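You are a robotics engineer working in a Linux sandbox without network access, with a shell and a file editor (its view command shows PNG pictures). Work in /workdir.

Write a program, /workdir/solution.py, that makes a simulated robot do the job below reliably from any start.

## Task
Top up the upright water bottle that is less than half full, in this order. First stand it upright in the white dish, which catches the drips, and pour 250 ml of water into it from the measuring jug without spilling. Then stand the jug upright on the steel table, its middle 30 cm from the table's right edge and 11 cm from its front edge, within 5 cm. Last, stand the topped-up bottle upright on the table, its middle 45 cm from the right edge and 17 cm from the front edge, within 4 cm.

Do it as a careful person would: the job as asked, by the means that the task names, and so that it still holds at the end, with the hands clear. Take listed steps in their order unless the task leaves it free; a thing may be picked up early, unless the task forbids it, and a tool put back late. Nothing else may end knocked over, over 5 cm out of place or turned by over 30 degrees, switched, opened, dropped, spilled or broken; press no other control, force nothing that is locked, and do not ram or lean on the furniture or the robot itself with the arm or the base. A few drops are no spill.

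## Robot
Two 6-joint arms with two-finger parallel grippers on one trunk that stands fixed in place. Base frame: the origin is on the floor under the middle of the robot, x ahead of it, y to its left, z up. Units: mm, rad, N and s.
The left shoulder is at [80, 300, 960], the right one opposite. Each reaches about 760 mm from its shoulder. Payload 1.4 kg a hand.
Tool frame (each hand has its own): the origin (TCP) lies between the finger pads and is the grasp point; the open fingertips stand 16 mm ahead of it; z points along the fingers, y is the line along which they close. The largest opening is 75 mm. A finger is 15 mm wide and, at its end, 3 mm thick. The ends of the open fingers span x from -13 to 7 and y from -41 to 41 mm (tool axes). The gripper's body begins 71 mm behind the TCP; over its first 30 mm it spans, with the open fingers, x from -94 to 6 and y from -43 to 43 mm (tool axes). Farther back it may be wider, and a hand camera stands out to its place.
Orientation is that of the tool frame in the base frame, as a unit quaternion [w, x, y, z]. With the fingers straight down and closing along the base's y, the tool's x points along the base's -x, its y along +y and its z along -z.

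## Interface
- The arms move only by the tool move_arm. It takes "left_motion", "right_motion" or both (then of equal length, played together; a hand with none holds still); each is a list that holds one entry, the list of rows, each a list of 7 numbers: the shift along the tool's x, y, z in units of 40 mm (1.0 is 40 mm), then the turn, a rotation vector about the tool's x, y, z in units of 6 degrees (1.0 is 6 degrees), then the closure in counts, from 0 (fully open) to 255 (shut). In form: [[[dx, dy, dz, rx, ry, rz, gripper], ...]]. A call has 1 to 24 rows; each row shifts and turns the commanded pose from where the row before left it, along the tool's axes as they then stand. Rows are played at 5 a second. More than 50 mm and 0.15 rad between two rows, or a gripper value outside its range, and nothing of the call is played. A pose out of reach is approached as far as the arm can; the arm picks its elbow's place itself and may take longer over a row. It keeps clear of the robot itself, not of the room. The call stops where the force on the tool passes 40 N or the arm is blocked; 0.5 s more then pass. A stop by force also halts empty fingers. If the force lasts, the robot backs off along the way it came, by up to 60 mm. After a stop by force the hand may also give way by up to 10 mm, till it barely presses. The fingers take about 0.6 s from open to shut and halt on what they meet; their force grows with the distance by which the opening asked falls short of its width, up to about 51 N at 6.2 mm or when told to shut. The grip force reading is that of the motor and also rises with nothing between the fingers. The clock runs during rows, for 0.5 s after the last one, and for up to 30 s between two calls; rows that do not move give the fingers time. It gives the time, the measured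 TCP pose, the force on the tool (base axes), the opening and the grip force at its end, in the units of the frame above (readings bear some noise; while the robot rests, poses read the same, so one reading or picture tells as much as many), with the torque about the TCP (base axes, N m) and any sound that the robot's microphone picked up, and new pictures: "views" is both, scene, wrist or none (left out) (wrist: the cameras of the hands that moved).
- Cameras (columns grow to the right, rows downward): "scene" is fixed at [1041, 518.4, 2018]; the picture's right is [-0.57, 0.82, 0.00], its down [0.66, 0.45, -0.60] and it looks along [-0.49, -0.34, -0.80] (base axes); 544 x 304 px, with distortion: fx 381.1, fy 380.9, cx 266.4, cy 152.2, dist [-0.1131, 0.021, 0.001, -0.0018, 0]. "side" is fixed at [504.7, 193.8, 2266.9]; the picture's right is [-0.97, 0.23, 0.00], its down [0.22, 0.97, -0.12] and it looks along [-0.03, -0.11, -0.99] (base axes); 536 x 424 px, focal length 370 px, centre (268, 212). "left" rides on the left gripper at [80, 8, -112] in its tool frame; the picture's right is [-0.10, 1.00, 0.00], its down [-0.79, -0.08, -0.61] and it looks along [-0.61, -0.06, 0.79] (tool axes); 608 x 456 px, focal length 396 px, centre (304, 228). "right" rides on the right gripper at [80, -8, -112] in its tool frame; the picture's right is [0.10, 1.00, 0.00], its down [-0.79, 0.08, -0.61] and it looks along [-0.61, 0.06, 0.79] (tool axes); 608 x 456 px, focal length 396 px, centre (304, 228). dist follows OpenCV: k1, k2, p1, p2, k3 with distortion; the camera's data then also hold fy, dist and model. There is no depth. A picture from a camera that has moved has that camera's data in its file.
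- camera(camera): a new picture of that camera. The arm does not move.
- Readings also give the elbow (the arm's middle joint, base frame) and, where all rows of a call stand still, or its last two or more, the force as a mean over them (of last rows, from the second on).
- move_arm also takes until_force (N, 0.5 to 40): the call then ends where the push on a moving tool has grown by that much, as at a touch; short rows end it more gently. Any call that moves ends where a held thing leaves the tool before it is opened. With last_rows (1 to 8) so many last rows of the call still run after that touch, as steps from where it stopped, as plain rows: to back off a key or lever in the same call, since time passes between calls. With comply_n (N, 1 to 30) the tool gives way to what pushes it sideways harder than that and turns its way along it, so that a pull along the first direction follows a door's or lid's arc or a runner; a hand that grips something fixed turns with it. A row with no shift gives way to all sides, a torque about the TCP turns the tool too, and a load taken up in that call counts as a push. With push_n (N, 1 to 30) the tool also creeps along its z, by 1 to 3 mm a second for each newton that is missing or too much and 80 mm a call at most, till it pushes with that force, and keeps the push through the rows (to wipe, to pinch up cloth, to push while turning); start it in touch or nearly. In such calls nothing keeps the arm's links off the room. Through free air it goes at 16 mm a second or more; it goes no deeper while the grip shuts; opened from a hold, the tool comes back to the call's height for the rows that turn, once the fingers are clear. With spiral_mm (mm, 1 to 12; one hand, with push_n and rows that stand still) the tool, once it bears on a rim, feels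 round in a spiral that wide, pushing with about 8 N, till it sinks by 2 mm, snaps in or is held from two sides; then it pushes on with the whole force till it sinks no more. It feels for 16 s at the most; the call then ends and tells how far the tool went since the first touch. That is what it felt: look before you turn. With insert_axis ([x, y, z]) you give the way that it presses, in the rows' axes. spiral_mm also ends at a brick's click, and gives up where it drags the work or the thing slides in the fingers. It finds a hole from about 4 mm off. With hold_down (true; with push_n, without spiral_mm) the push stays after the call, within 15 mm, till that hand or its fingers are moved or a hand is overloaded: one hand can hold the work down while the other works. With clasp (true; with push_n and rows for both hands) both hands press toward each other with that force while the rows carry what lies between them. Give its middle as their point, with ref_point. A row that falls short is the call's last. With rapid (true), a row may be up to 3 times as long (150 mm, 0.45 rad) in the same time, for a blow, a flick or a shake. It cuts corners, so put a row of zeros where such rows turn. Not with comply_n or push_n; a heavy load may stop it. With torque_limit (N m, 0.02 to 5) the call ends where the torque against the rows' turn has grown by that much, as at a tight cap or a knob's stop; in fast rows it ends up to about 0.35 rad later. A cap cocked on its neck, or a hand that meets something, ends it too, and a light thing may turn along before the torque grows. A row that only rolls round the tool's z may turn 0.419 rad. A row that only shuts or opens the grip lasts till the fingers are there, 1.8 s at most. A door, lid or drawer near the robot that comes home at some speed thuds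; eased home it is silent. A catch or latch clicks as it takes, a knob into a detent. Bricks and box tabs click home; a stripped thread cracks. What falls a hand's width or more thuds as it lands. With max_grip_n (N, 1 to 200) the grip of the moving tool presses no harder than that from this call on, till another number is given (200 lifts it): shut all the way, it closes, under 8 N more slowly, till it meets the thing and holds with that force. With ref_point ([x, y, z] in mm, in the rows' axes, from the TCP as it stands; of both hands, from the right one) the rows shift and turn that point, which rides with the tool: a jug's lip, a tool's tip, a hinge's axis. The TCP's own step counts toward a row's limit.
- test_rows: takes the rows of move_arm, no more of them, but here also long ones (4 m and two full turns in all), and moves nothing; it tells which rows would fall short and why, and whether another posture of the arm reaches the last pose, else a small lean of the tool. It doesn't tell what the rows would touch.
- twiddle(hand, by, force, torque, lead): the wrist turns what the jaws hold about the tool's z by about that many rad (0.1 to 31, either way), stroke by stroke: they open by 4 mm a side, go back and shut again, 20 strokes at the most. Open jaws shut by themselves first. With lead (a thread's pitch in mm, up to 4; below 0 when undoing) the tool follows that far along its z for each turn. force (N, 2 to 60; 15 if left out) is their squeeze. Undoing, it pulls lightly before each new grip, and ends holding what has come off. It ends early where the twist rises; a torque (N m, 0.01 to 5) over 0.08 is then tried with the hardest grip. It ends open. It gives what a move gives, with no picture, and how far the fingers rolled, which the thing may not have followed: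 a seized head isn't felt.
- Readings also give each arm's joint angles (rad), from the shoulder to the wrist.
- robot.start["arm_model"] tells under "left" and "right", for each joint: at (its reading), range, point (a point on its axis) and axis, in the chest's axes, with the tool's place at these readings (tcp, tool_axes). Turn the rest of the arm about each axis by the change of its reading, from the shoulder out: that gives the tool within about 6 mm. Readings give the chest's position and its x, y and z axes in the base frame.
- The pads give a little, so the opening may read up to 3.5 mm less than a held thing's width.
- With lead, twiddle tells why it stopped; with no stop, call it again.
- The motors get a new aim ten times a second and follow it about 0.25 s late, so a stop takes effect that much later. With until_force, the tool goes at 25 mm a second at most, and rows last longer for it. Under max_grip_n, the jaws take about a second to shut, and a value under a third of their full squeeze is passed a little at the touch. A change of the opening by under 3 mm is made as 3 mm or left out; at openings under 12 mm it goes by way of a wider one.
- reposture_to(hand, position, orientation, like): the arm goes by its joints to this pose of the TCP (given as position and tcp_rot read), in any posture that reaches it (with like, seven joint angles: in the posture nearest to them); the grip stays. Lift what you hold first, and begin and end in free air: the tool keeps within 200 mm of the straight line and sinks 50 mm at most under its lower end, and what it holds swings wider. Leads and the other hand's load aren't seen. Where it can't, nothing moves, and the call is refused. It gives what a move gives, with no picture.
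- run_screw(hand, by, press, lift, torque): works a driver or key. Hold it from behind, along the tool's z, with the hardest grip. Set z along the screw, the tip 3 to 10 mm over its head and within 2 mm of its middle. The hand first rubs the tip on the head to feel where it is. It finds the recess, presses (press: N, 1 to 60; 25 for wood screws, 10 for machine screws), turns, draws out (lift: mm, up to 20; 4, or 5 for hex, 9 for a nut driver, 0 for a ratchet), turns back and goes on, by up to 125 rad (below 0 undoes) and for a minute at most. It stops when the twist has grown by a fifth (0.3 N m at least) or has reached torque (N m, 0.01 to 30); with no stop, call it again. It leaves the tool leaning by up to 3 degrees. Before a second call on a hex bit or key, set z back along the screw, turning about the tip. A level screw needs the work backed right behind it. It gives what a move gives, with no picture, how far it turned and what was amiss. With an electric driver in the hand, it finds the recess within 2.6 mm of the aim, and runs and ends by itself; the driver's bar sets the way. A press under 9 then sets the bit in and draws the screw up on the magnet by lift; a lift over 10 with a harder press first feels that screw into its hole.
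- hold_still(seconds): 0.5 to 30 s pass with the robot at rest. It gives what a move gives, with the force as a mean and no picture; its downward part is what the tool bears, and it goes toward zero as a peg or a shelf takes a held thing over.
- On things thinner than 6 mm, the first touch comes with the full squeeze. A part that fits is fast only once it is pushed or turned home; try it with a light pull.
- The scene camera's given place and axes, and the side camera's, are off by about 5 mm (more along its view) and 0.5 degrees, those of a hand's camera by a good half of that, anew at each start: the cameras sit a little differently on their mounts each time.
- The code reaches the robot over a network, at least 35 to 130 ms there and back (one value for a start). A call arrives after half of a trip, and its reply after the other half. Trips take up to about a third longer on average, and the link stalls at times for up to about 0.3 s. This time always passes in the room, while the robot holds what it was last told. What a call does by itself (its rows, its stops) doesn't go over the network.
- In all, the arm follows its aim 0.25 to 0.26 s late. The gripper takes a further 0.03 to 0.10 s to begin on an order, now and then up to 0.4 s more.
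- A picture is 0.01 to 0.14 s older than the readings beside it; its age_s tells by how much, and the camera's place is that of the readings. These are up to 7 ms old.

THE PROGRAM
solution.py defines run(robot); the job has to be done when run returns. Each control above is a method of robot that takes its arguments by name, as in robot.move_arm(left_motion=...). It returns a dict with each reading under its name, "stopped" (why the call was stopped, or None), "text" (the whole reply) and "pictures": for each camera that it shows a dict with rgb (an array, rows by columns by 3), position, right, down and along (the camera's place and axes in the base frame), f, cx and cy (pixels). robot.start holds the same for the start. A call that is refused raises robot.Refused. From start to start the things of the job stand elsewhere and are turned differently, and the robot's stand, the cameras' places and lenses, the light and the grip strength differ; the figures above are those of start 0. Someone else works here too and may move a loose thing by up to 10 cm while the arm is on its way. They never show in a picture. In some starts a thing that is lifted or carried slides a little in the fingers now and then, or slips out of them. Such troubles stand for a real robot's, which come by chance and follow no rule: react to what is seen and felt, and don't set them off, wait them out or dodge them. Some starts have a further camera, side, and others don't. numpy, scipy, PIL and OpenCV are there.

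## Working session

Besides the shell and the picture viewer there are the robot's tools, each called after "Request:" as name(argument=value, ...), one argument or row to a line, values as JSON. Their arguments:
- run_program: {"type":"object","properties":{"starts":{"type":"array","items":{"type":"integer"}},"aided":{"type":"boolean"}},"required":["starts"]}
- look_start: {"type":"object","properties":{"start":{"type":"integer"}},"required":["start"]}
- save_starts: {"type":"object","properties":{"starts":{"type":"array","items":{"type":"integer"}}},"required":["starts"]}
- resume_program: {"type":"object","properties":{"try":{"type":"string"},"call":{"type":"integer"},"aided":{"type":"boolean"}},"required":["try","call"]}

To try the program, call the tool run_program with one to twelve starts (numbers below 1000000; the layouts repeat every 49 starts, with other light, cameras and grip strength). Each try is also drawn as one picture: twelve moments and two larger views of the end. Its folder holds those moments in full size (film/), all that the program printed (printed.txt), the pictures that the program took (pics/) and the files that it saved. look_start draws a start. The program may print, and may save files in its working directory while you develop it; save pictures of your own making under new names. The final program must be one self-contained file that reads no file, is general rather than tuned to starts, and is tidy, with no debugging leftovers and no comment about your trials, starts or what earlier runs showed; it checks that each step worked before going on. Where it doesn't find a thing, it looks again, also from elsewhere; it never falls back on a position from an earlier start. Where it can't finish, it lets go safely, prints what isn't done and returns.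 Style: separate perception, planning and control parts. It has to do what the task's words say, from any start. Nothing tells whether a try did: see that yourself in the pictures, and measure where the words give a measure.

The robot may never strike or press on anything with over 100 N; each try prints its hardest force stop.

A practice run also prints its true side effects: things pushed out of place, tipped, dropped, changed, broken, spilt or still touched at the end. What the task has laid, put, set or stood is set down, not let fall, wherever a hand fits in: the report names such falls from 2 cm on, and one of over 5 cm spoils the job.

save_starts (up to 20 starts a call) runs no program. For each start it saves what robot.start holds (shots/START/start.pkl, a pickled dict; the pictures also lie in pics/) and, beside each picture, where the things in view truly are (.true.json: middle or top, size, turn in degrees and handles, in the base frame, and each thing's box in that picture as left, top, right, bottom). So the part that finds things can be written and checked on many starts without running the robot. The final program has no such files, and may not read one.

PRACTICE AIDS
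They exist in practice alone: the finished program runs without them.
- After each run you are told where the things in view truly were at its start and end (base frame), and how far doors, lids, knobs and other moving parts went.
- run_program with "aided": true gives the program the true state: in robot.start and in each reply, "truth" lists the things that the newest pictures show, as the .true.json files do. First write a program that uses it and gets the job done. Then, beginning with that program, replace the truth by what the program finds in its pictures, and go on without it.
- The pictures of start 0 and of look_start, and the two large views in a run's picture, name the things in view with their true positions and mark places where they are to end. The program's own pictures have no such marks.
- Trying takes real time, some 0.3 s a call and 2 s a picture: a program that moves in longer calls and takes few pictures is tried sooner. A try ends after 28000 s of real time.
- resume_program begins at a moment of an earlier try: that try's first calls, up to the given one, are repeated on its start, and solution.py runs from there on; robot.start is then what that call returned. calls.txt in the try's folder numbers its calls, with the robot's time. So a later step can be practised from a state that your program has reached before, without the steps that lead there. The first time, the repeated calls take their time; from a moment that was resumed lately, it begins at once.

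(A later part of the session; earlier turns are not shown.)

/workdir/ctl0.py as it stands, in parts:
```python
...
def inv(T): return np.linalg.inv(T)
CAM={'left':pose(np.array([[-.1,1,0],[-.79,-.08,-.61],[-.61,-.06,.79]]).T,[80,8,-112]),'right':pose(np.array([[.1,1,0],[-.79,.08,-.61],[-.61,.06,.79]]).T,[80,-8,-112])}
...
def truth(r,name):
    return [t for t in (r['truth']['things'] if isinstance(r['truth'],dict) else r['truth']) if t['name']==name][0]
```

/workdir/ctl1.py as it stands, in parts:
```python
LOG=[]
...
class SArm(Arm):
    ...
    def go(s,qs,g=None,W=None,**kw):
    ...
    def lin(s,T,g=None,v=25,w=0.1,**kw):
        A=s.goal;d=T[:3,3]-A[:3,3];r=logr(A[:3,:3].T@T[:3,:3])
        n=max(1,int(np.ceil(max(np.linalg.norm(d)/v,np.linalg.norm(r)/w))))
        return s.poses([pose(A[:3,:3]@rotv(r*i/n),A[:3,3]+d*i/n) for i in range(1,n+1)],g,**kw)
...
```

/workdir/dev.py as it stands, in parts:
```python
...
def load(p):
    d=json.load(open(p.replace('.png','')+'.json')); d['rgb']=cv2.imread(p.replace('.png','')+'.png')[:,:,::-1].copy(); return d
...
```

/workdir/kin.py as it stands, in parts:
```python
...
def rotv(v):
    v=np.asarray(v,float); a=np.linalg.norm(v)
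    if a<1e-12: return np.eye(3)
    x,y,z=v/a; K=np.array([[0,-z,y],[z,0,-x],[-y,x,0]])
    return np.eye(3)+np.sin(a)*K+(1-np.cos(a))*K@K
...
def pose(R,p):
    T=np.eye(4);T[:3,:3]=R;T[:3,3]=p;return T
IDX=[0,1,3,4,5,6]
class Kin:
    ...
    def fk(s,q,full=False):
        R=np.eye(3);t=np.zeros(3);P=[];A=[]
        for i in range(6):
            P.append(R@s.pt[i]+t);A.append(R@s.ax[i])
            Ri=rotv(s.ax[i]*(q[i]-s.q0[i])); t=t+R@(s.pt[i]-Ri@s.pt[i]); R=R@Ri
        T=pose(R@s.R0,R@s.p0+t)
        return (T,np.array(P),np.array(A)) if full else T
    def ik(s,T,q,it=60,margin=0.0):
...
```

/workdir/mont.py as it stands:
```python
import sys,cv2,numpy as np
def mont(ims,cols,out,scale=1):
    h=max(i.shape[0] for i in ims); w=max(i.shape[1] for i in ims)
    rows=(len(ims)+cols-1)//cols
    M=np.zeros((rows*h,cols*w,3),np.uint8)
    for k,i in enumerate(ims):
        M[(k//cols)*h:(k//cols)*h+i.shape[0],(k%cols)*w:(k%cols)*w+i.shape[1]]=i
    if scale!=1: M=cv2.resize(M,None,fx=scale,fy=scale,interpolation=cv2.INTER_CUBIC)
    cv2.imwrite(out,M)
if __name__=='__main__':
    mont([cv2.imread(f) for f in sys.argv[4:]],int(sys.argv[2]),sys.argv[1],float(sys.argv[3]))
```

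Request:
run_program(
  starts=[14],
  aided=true,
)

```text
start 14: the program ran to its end; ended at 45 s after 26 calls; force stops 0; side effects: jug is still touched; picture: runs/006_start14/film.png
truly, at the start (base frame, mm): part-filled water bottle middle [584.0, 134.0, 1007.0], turned 167.0 degrees; dish top [559.0, -16.0, 894.0], turned -151.0 degrees; measuring jug middle [636.0, -260.0, 962.0], turned -56.0 degrees; white plastic dish middle [559.0, -16.0, 910.0], turned -151.0 degrees; pump switch middle [634.0, -519.0, 1179.0], turned to -0.0 degrees (shut 0.0, open 90.0); sediment filter bowl middle [664.0, -627.0, 756.0], turned -90.0 degrees
truly, at the end (base frame, mm): part-filled water bottle middle [561.0, -17.0, 1011.0], turned 163.0 degrees; dish top [559.0, -16.0, 894.0], turned -151.0 degrees; measuring jug middle [589.0, -123.0, 1125.0], turned -69.0 degrees; filling table apron top [585.0, 120.0, 890.0], turned -90.0 degrees; white plastic dish middle [559.0, -16.0, 910.0], turned -151.0 degrees; pump switch middle [634.0, -519.0, 1179.0], turned to -0.0 degrees (shut 0.0, open 90.0); plastic bottle middle [845.0, 75.0, 963.0], turned -107.0 degrees; plastic bottle middle [926.0, -167.0, 900.0], turned -105.0 degrees; plastic bottle middle [906.0, -44.0, 957.0], turned 100.0 degrees; plastic bottle middle [896.0, 11.0, 922.0], turned -109.0 degrees; plastic bottle middle [930.0, 215.0, 1032.0], turned -97.0 degrees; bottle cap middle [896.0, -244.0, 847.0], turned -90.0 degrees
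truly, parts that move: pump switch turns from 0 (shut) to 90 (open) degrees: -0 at the start, -0 to -0 on the way, -0 at the end
entre': [560.0, -18.0, 1011.0], 'yaw': 163.0, 'tilt': 1, 'foot_top_z': [894.0, 1129.0]}
unload l 19.3 goal [ 556.  -15. 1121.] err [ 3.5 -1.9  3.5] [-0.7 -0.9  0. ] q [0.65 0.41 1.31 0.11 1.9  0.09] bias [ 0.1  0.3 -0.3 -0.6  0.2  0.1] F [-0.6  1.5 -0.4] w 24.1
{'centre': [560.0, -18.0, 1011.0], 'yaw': 163.0, 'tilt': 1, 'foot_top_z': [894.0, 1129.0]}
{'centre': [561.0, -17.0, 1011.0], 'yaw': 163.0, 'tilt': 0, 'foot_top_z': [894.0, 1128.0]}
look l 25.4 goal [ 507.   82. 1133.] err [ 1.1 -2.8  4.1] [-0.4 -0.9  0.1] q [ 0.5   0.56  0.59  1.25  1.53 -0.75] bias [ 0.1  0.3 -0.3 -0.6  0.2  0.1] F [-4.8  2.1 -3.5] w 74.4
grip r 33.1 goal [ 689. -322.  983.] err [-1.   1.2  2.7] [ 1.8  1.1 -0.4] q [-0.21  0.75  1.34 -0.22  0.79 -0.17] bias [ 0.3  0.4 -0.1 -0.   0.2  0.3] F [-3.9  0.1  0.2] w 10.0
{'centre': [639.0, -257.0, 964.0], 'yaw': -52.0, 'tilt': 1, 'handles': [[689.0, -320.0, 973.0]], 'foot_top_z': [889.0, 1038.0]}
lift r 34.8 goal [ 689. -322. 1023.] err [  0.8   2.1 -19.5] [0.7 2.2 0.2] q [-0.21  0.74  1.25 -0.08  0.79 -0.21] bias [ 0.3  0.4 -0.1 -0.   0.2  0.3] F [ 5.5 -0.6 -8.7] w 9.6
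{'centre': [638.0, -259.0, 976.0], 'yaw': -50.0, 'tilt': 4, 'handles': [[690.0, -320.0, 987.0]], 'foot_top_z': [898.0, 1055.0]}
fix r 36.9 goal [ 689. -322. 1023.] err [ 0.2  0.  -1.4] [-0.3  0.3 -0.3] q [-0.21  0.72  1.24 -0.08  0.8  -0.22] bias [ 0.1 -1.6 -0.  -0.8  0.1  0.3] F [ 4.2 -1.5 -8. ] w 9.6
{'centre': [639.0, -261.0, 992.0], 'yaw': -50.0, 'tilt': 5, 'handles': [[691.0, -322.0, 1005.0]], 'foot_top_z': [911.0, 1072.0]}
near r 39.3 goal [ 627. -233. 1103.] err [2.2 1.  5.3] [-0.2 -1.   0.3] q [ 0.07  0.29  1.58 -0.11  1.38 -0.01] bias [ 0.1 -1.6 -0.  -0.8  0.1  0.3] F [12.4 -0.6 -4.1] w 9.6
{'centre': [602.0, -159.0, 1080.0], 'yaw': -69.0, 'tilt': 3, 'handles': [[631.0, -234.0, 1091.0]], 'foot_top_z': [1002.0, 1157.0]}
25 r 42.4 goal [ 613. -179. 1177.] err [-3.2 -2.1 -1.6] [ 0.1  0.3 -0.2] q [ 0.27  0.26  1.37  0.14  1.68 -0.38] bias [ 0.1 -1.6 -0.  -0.8  0.1  0.3] F [ -4.6  -1.7 -12.7] w 9.6
{'centre': [588.0, -124.0, 1118.0], 'yaw': -69.0, 'tilt': 27, 'handles': [[613.0, -188.0, 1161.0]], 'foot_top_z': [1010.0, 1226.0]}
fix r 44.4 goal [ 613. -179. 1177.] err [-2.5 -0.4  5.1] [ 0.2 -0.1  0. ] q [ 0.28  0.27  1.34  0.15  1.68 -0.38] bias [ 0.2 -0.3 -0.7 -1.2 -0.   0.1] F [-4.4 -1.5 -7.7] w 9.6
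{'centre': [589.0, -123.0, 1125.0], 'yaw': -69.0, 'tilt': 27, 'handles': [[614.0, -186.0, 1168.0]], 'foot_top_z': [1017.0, 1233.0]} [ 561.  -17. 1011.] 1.8231851287875938
```

```bash
cd /workdir; ls runs/006_start14/ runs/006_start14/pics | tr '\n' ' '; ls; python3 mont.py v/a.png 2 1.4 $(ls runs/006_start14/pics/*_left.png | tail -2) $(ls runs/006_start14/pics/*_right.png | tail -4 | sed -n '1p;4p')
```

```text
runs/006_start14/: calls.txt film film.png log.json pics printed.txt solution.py state.pkl  runs/006_start14/pics: 000_left.json 000_left.png 000_right.json 000_right.png 000_scene.json 000_scene.png 000_side.json 000_side.png 016_left.json 016_left.png 023_right.json 023_right.png 024_right.json 024_right.png 026_right.json 026_right.png 032_right.json 032_right.png 032_scene.json 032_scene.png 033_left.json 033_left.png NOTES.md
ctl0.py
ctl1.py
dev.py
ex1.py
ex2.py
ex3.py
kin.py
mont.py
pics
runs
shots
solution.py
start0
summ.py
t1.py
t2.py
v
```

View /workdir/v/a.png

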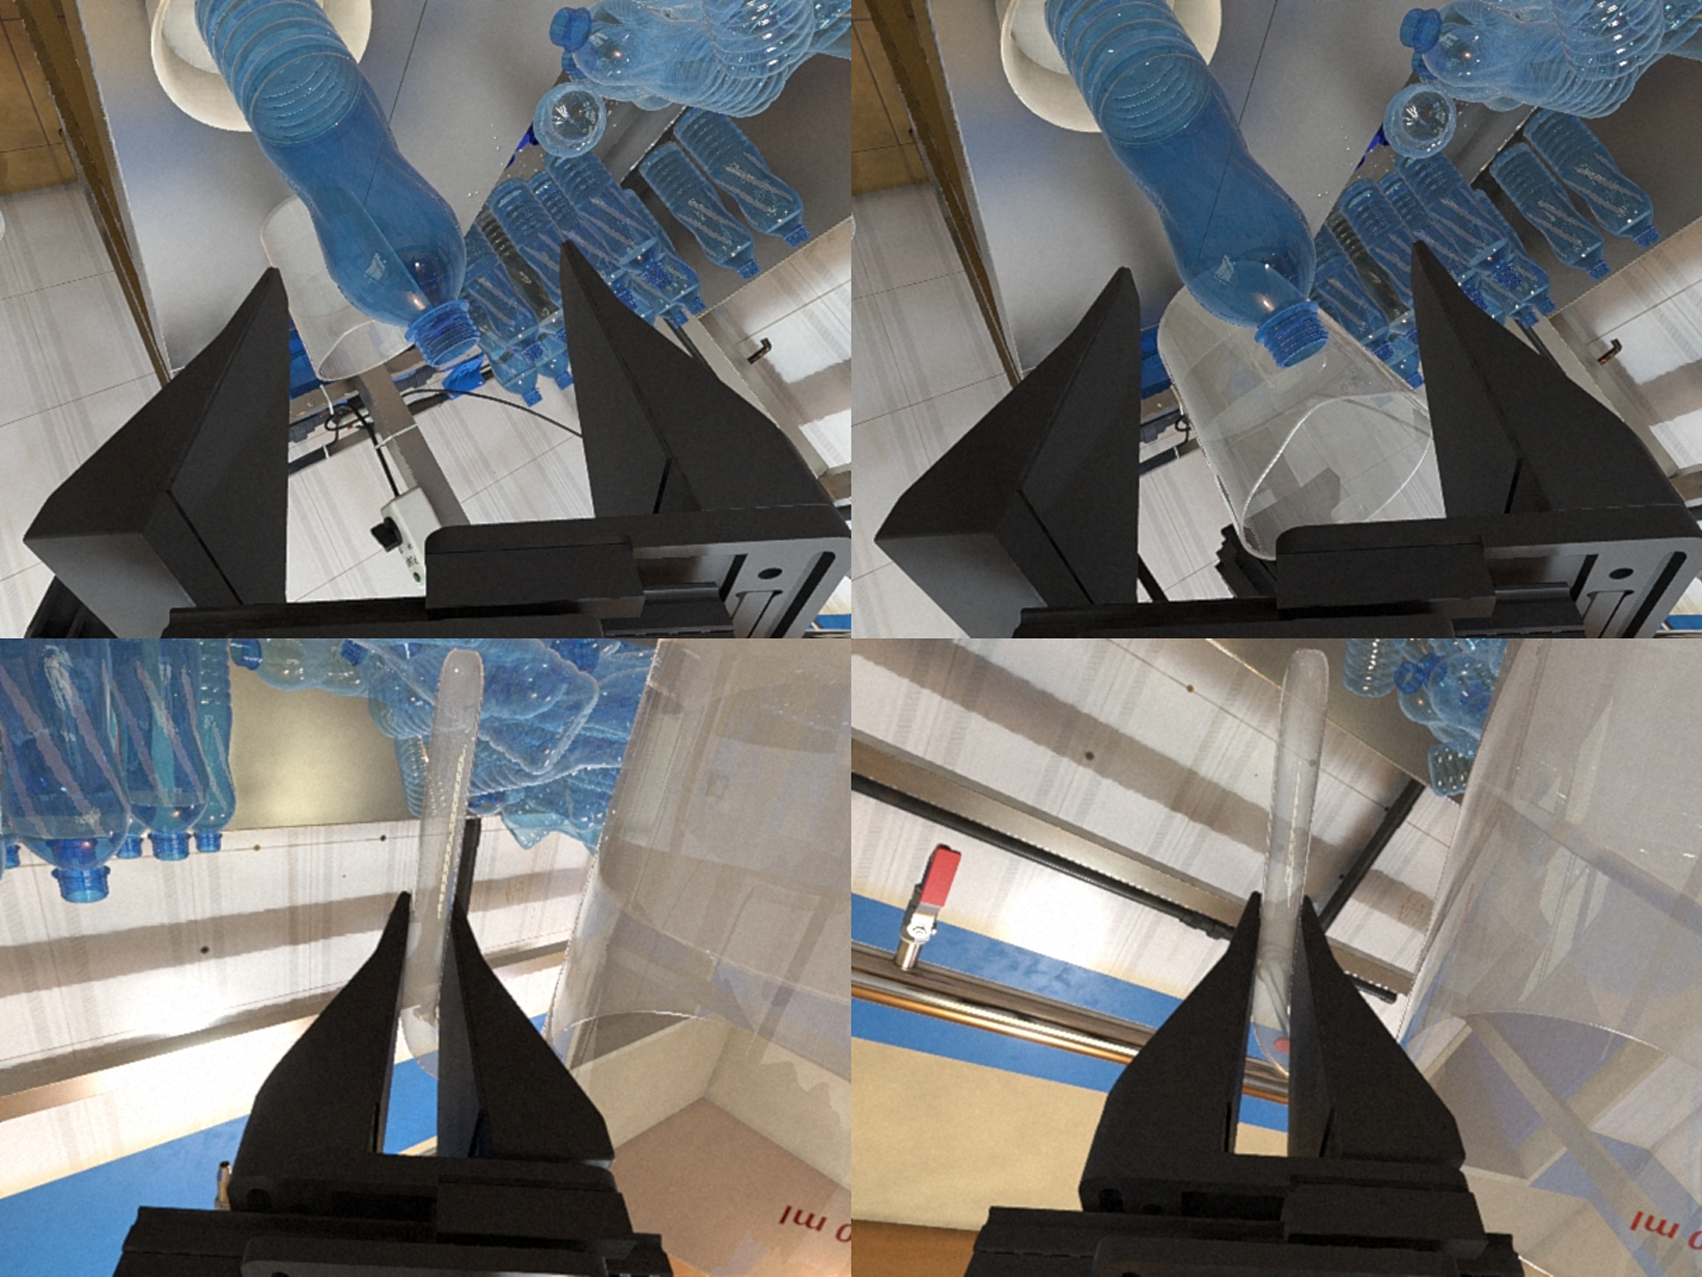

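```bash
cd /workdir
cat > ex4.py <<'E'
def run(robot):
    L,R=SArm(robot,'left'),SArm(robot,'right')
    for a in (L,R):
        T=a.goal.copy();T[:3,3]+=[-40,0,200]; T[:3,:3]=rotv([0,-0.6,0])@T[:3,:3]
        r=a.lin(T,v=40)
    b=np.array(truth(robot.start,B)['centre']);d=np.array(truth(robot.start,'dish')['top']);j=np.array(truth(robot.start,J)['centre'])
    print(b,d,truth(robot.start,J))
    rng=np.random.default_rng(int(b[0]))
    pts=np.array([(0,40,16,1),(0,-40,16,1),(-94,43,-71,1),(-94,-43,-71,1),(105,0,-112,1),(80,0,-112,1),(-44,0,-200,1),(-44,0,-120,1),(0,45,-71,1),(0,-45,-71,1)]).T
    def free(a,q):
        X=(a.k.fk(q)@pts)[:3].T
        for c,r,h in ((b,85,1170),(j,135,1080),(d,100,975)):
            if np.any((np.linalg.norm(X[:,:2]-c[:2],axis=1)<r)&(X[:,2]<h)): return False
        return X[:,2].min()>930 and X[:,0].max()<700 and X[:,1].min()>-430 and X[:,0].min()>150
    n=0
    for a in (L,R):
        home=a.qg.copy();k=0
        while k<14:
            t=[d+[0,0,60],(d+b)/2,(d+j)/2,j if a is R else b+[0,0,20]][rng.integers(4)]
            q=rng.uniform([-.5,-.6,.4,-.3,.6,-1.9],[.9,1.,2.3,1.45,2.5,1.9])
            C=a.k.fk(q)@CAM[a.h];x=(inv(C)@np.r_[t,1])[:3]
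            if not(220<x[2]<480 and abs(x[0]/x[2])<.15 and -.35<x[1]/x[2]<-.1): continue
            if not all(free(a,a.qg+(q-a.qg)*s) for s in np.linspace(0.05,1,15)): continue
            a.go([q],views='wrist');k+=1
            p=a.last['pictures'][a.h];LOG[-1]['pic']=n;cv2.imwrite(f'c{n:02d}.png',p['rgb'][:,:,::-1])
            json.dump({**{x:np.array(y).tolist() for x,y in p.items() if x!='rgb'},**LOG[-1],'qprev':LOG[-2]['qc']},open(f'c{n:02d}.json','w'));n+=1
        up=a.qg.copy()
        while not all(free(a,a.qg+(up-a.qg)*s) and free(a,home+(up-home)*s) for s in np.linspace(0.05,.95,15)): up=rng.uniform([-.5,-.6,.4,-.3,.6,-1.9],[.9,1.,2.3,1.45,2.5,1.9])
        a.go([up,home])
E
cat kin.py ctl0.py ctl1.py ex4.py > solution.py
```

```text
(no output)
```

Request:
run_program(
  starts=[0,5,10,34],
  aided=true,
)

```text
start 0: the simulator could not run this start; take another

start 5: the simulator could not run this start; take another

start 10: the simulator could not run this start; take another

start 34: the simulator could not run this start; take another
```

```bash
cd /workdir; ls runs; ls -la runs/00[7-9]* runs/01* 2>/dev/null | head -40; ps aux | head -20; df -h . | tail -1
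```

```text
003_start3
004_start3
005_start14
006_start14
007_start0
007_start10
007_start34
007_start5
runs/007_start0:
total 36
drwxr-xr-x  4 agent agent 4096 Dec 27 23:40 .
drwxr-xr-x 10 agent agent 4096 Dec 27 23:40 ..
drwxr-xr-x  2 agent agent 4096 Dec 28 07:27 .link
-rw-r--r--  1 agent agent 2916 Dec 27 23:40 log.json
drwxr-xr-x  2 agent agent 4096 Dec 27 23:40 pics
-rw-r--r--  1 agent agent  221 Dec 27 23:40 printed.txt
-rw-r--r--  1 agent agent 9134 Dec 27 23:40 solution.py

runs/007_start10:
total 36
drwxr-xr-x  4 agent agent 4096 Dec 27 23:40 .
drwxr-xr-x 10 agent agent 4096 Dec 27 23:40 ..
drwxr-xr-x  2 agent agent 4096 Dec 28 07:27 .link
-rw-r--r--  1 agent agent 2915 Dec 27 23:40 log.json
drwxr-xr-x  2 agent agent 4096 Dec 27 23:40 pics
-rw-r--r--  1 agent agent  221 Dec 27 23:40 printed.txt
-rw-r--r--  1 agent agent 9134 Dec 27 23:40 solution.py

runs/007_start34:
total 36
drwxr-xr-x  4 agent agent 4096 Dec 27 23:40 .
drwxr-xr-x 10 agent agent 4096 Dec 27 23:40 ..
drwxr-xr-x  2 agent agent 4096 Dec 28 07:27 .link
-rw-r--r--  1 agent agent 2924 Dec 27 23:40 log.json
drwxr-xr-x  2 agent agent 4096 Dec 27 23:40 pics
-rw-r--r--  1 agent agent  221 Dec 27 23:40 printed.txt
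-rw-r--r--  1 agent agent 9134 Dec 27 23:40 solution.py

runs/007_start5:
total 36
drwxr-xr-x  4 agent agent 4096 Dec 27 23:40 .
drwxr-xr-x 10 agent agent 4096 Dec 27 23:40 ..
drwxr-xr-x  2 agent agent 4096 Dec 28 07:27 .link
-rw-r--r--  1 agent agent 2919 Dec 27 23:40 log.json
drwxr-xr-x  2 agent agent 4096 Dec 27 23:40 pics
-rw-r--r--  1 agent agent  220 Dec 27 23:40 printed.txt
-rw-r--r--  1 agent agent 9134 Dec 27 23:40 solution.py
USER       PID %CPU %MEM    VSZ   RSS TTY      STAT START   TIME COMMAND
root         1  0.3  0.3  65092 12656 ?        S<Ll Dec27   1:48 /process_api --firecracker-init --addr 0.0.0.0:2024 --max-ws-buffer-size 32768 --block-local-connections --log-vsock-port 5002 --control-vsock-port 5001 --listen-vsock-port 2024 --tcp-readiness-only --auth-required
root         2  0.0  0.0      0     0 ?        S    Dec27   0:00 [kthreadd]
root         3  0.0  0.0      0     0 ?        S    Dec27   0:00 [pool_workqueue_release]
root         4  0.0  0.0      0     0 ?        I<   Dec27   0:00 [kworker/R-rcu_gp]
root         5  0.0  0.0      0     0 ?        I<   Dec27   0:00 [kworker/R-sync_wq]
root         6  0.0  0.0      0     0 ?        I<   Dec27   0:00 [kworker/R-kvfree_rcu_reclaim]
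root         7  0.0  0.0      0     0 ?        I<   Dec27   0:00 [kworker/R-slub_flushwq]
root         8  0.0  0.0      0     0 ?        I<   Dec27   0:00 [kworker/R-netns]
root        10  0.0  0.0      0     0 ?        I<   Dec27   0:00 [kworker/0:0H-kblockd]
root        13  0.0  0.0      0     0 ?        I<   Dec27   0:00 [kworker/R-mm_percpu_wq]
root        14  0.0  0.0      0     0 ?        S    Dec27   0:00 [ksoftirqd/0]
root        15  0.0  0.0      0     0 ?        I    Dec27   0:01 [rcu_preempt]
root        16  0.0  0.0      0     0 ?        S    Dec27   0:00 [rcu_exp_par_gp_kthread_worker/0]
root        17  0.0  0.0      0     0 ?        S    Dec27   0:00 [rcu_exp_gp_kthread_worker]
root        18  0.0  0.0      0     0 ?        S    Dec27   0:00 [migration/0]
root        19  0.0  0.0      0     0 ?        I<   Dec27   0:00 [kworker/R-vmap_drain]
root        20  0.0  0.0      0     0 ?        I<   Dec27   0:00 [kworker/R-vmap_drain_helpers]
root        21  0.0  0.0      0     0 ?        S    Dec27   0:00 [cpuhp/0]
root        22  0.0  0.0      0     0 ?        S    Dec27   0:00 [cpuhp/1]
/dev/vda        252G  1.6G   80G   2% /
```

```bash
cd /workdir
cat > wd.py <<'E'
import signal
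def _timeout(*_): raise SystemExit('watchdog')
signal.signal(signal.SIGALRM,_timeout); signal.alarm(900)
E
cat > mock.py <<'E'
import sys,pickle,json,glob,runpy,os,time,numpy as np
from kin import *
class Mock:
    class Refused(Exception): pass
    def __init__(s,n):
        s.start=pickle.load(open(f'/workdir/shots/{n}/start.pkl','rb'));T={}
        for f in glob.glob(f'/workdir/shots/{n}/pics/*.true.json'):
            for th in json.load(open(f))['things']: T[th['name']]=th
        s.start['truth']=list(T.values());s.r=dict(s.start);s.k={h:Kin(s.start['arm_model'][h]) for h in('left','right')};s.n=0
        s.T={h:pose(Rot.from_quat(np.roll(s.r[h+'_tcp_rot'],-1)).as_matrix(),s.r[h+'_position']) for h in s.k}
    def camera(s,camera): return s.r
    def move_arm(s,**kw):
        s.n+=1;s.r=dict(s.r)
        for h in s.k:
            if h+'_motion' not in kw: continue
            q=np.array(s.r[h+'_joint angles'])[IDX];assert len(kw[h+'_motion'][0])<=24
            for w in kw[h+'_motion'][0]:
                w=np.array(w);assert np.linalg.norm(w[:3])*40<=50 and np.linalg.norm(w[3:6])*np.radians(6)<=.15,w
                s.T[h]=s.T[h]@pose(rotv(w[3:6]*np.radians(6)),w[:3]*40);q,e=s.k[h].ik(s.T[h],q);s.r['clock']+=.2
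            F=s.k[h].fk(q);s.r[h+'_position']=F[:3,3].tolist();s.r[h+'_tcp_rot']=np.roll(Rot.from_matrix(F[:3,:3]).as_quat(),1).tolist();s.r[h+'_joint angles']=np.insert(q,2,0).tolist()
        return s.r
if __name__=='__main__':
    os.makedirs('/tmp/mock',exist_ok=True);os.chdir('/tmp/mock')
    for n in sys.argv[1:]:
        t=time.time();m=Mock(int(n));runpy.run_path('/workdir/solution.py')['run'](m);print('done',n,m.n,'calls',round(time.time()-t,1),'s')
E
python3 - <<'E'
s=open('ex4.py').read()
s=s.replace("and X[:,0].min()>150","and X[:,0].min()>60")
s=s.replace("        while k<14:\n","        for tries in range(60000):\n            if k>=13: break\n")
s=s.replace("        while not all(free(a,a.qg+(up-a.qg)*s) and free(a,home+(up-home)*s) for s in np.linspace(0.05,.95,15)): up=","        for tries in range(500):\n            if all(free(a,a.qg+(up-a.qg)*s) and free(a,home+(up-home)*s) for s in np.linspace(0.05,.95,15)): break\n            up=")
s=s.replace("        a.go([up,home])","        a.go([up,home]);print('looks',k,tries)")
open('ex4.py','w').write(s)
E
cat wd.py kin.py ctl0.py ctl1.py ex4.py > solution.py; timeout 300 python3 mock.py 0 5 10 34 | cut -c1-100
```

```text
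[ 591.  125. 1007.] [535.   1. 894.] {'name': 'measuring jug', 'centre': [563.0, -279.0, 962.0], 'si
looks 13 0
looks 13 0
done 0 30 calls 3.0 s
[ 595.  133. 1007.] [586. -54. 894.] {'name': 'measuring jug', 'centre': [560.0, -245.0, 962.0], 'si
looks 13 0
looks 13 0
done 5 30 calls 2.4 s
[ 554.  124. 1007.] [479.   2. 894.] {'name': 'measuring jug', 'centre': [507.0, -207.0, 962.0], 'si
looks 13 0
looks 13 0
done 10 30 calls 3.1 s
[ 628.  125. 1007.] [537.  12. 894.] {'name': 'measuring jug', 'centre': [528.0, -221.0, 962.0], 'si
looks 13 0
looks 13 0
done 34 30 calls 4.4 s
```

Request:
run_program(
  starts=[0,5,10,34],
  aided=true,
)

```text
start 0: the program ran to its end; ended at 84 s after 30 calls; force stops 0; side effects: none; picture: runs/008_start0/film.png
truly, at the start (base frame, mm): part-filled water bottle middle [591.0, 125.0, 1007.0], turned 85.0 degrees; dish top [535.0, 1.0, 894.0], turned -100.0 degrees; measuring jug middle [563.0, -279.0, 962.0], turned 113.0 degrees; filling table apron top [535.0, 120.0, 890.0], turned -90.0 degrees; white plastic dish middle [535.0, 1.0, 910.0], turned -100.0 degrees
truly, at the end (base frame, mm): part-filled water bottle middle [591.0, 125.0, 1007.0], turned 85.0 degrees; dish top [535.0, 1.0, 894.0], turned -100.0 degrees; measuring jug middle [563.0, -279.0, 962.0], turned 113.0 degrees; filling table apron top [535.0, 120.0, 890.0], turned -90.0 degrees; pump switch middle [584.0, -519.0, 1179.0], turned to -0.0 degrees (shut 0.0, open 90.0); white plastic dish middle [535.0, 1.0, 910.0], turned -100.0 degrees
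truly, parts that move: pump switch turns from 0 (shut) to 90 (open) degrees: -0 at the start, -0 to -0 on the way, -0 at the end
[ 591.  125. 1007.] [535.   1. 894.] {'name': 'measuring jug', 'centre': [563.0, -279.0, 962.0], 'size': [173.0, 120.0, 145.0], 'yaw': 113.0, 'tilt': 0, 'foot_top_z': [890.0, 1035.0], 'handles': [[531.0, -205.0, 970.0]]}
looks 13 0
looks 13 0

start 5: the program ran to its end; ended at 85 s after 30 calls; force stops 0; side effects: none; picture: runs/008_start5/film.png
truly, at the start (base frame, mm): part-filled water bottle middle [595.0, 133.0, 1007.0], turned 118.0 degrees; dish top [586.0, -54.0, 894.0], turned 179.0 degrees; measuring jug middle [560.0, -245.0, 962.0], turned 50.0 degrees; filling table apron top [535.0, 120.0, 890.0], turned -90.0 degrees; white plastic dish middle [586.0, -54.0, 910.0], turned 179.0 degrees
truly, at the end (base frame, mm): part-filled water bottle middle [595.0, 133.0, 1007.0], turned 118.0 degrees; dish top [586.0, -54.0, 894.0], turned 179.0 degrees; measuring jug middle [560.0, -245.0, 962.0], turned 50.0 degrees; filling table apron top [535.0, 120.0, 890.0], turned -90.0 degrees; pump switch middle [584.0, -519.0, 1179.0], turned to -0.0 degrees (shut 0.0, open 90.0); white plastic dish middle [586.0, -54.0, 910.0], turned 179.0 degrees
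truly, parts that move: pump switch turns from 0 (shut) to 90 (open) degrees: -0 at the start, -0 to -0 on the way, -0 at the end
[ 595.  133. 1007.] [586. -54. 894.] {'name': 'measuring jug', 'centre': [560.0, -245.0, 962.0], 'size': [173.0, 120.0, 145.0], 'yaw': 50.0, 'tilt': 0, 'foot_top_z': [890.0, 1035.0], 'handles': [[612.0, -183.0, 970.0]]}
looks 13 0
looks 13 0

start 10: the program ran to its end; ended at 83 s after 30 calls; force stops 0; side effects: none; picture: runs/008_start10/film.png
truly, at the start (base frame, mm): part-filled water bottle middle [554.0, 124.0, 1007.0], turned -1.0 degrees; dish top [479.0, 2.0, 894.0], turned 99.0 degrees; measuring jug middle [507.0, -207.0, 962.0], turned -52.0 degrees; filling table apron top [535.0, 120.0, 890.0], turned -90.0 degrees; white plastic dish middle [479.0, 2.0, 910.0], turned 99.0 degrees
truly, at the end (base frame, mm): part-filled water bottle middle [554.0, 124.0, 1007.0], turned -1.0 degrees; dish top [479.0, 2.0, 894.0], turned 99.0 degrees; measuring jug middle [507.0, -207.0, 962.0], turned -52.0 degrees; filling table apron top [535.0, 120.0, 890.0], turned -90.0 degrees; pump switch middle [584.0, -519.0, 1179.0], turned to -0.0 degrees (shut 0.0, open 90.0); white plastic dish middle [479.0, 2.0, 910.0], turned 99.0 degrees
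truly, parts that move: pump switch turns from 0 (shut) to 90 (open) degrees: -0 at the start, -0 to -0 on the way, -0 at the end
[ 554.  124. 1007.] [479.   2. 894.] {'name': 'measuring jug', 'centre': [507.0, -207.0, 962.0], 'size': [173.0, 120.0, 145.0], 'yaw': -52.0, 'tilt': 0, 'foot_top_z': [890.0, 1035.0], 'handles': [[556.0, -270.0, 970.0]]}
looks 13 0
looks 13 0

start 34: the program ran to its end; ended at 80 s after 30 calls; force stops 0; side effects: none; picture: runs/008_start34/film.png
truly, at the start (base frame, mm): part-filled water bottle middle [628.0, 125.0, 1007.0], turned 0.0 degrees; dish top [537.0, 12.0, 894.0], turned -98.0 degrees; measuring jug middle [528.0, -221.0, 962.0], turned -43.0 degrees; filling table apron top [535.0, 120.0, 890.0], turned -90.0 degrees; white plastic dish middle [537.0, 12.0, 910.0], turned -98.0 degrees
truly, at the end (base frame, mm): part-filled water bottle middle [628.0, 125.0, 1007.0], turned 0.0 degrees; dish top [537.0, 12.0, 894.0], turned -98.0 degrees; measuring jug middle [528.0, -221.0, 962.0], turned -43.0 degrees; filling table apron top [535.0, 120.0, 890.0], turned -90.0 degrees; pump switch middle [584.0, -519.0, 1179.0], turned to -0.0 degrees (shut 0.0, open 90.0); white plastic dish middle [537.0, 12.0, 910.0], turned -98.0 degrees
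truly, parts that move: pump switch turns from 0 (shut) to 90 (open) degrees: -0 at the start, -0 to -0 on the way, -0 at the end
[ 628.  125. 1007.] [537.  12. 894.] {'name': 'measuring jug', 'centre': [528.0, -221.0, 962.0], 'size': [173.0, 120.0, 145.0], 'yaw': -43.0, 'tilt': 0, 'foot_top_z': [890.0, 1035.0], 'handles': [[586.0, -276.0, 970.0]]}
looks 13 0
looks 13 0
```

```bash
cd /workdir; ls runs; python3 mont.py v/a.png 4 0.75 runs/008_start0/c0[0-5].png runs/008_start0/c1[3-8].png runs/008_start5/c1[3-6].png
```

```text
003_start3
004_start3
005_start14
006_start14
007_start0
007_start10
007_start34
007_start5
008_start0
008_start10
008_start34
008_start5
```

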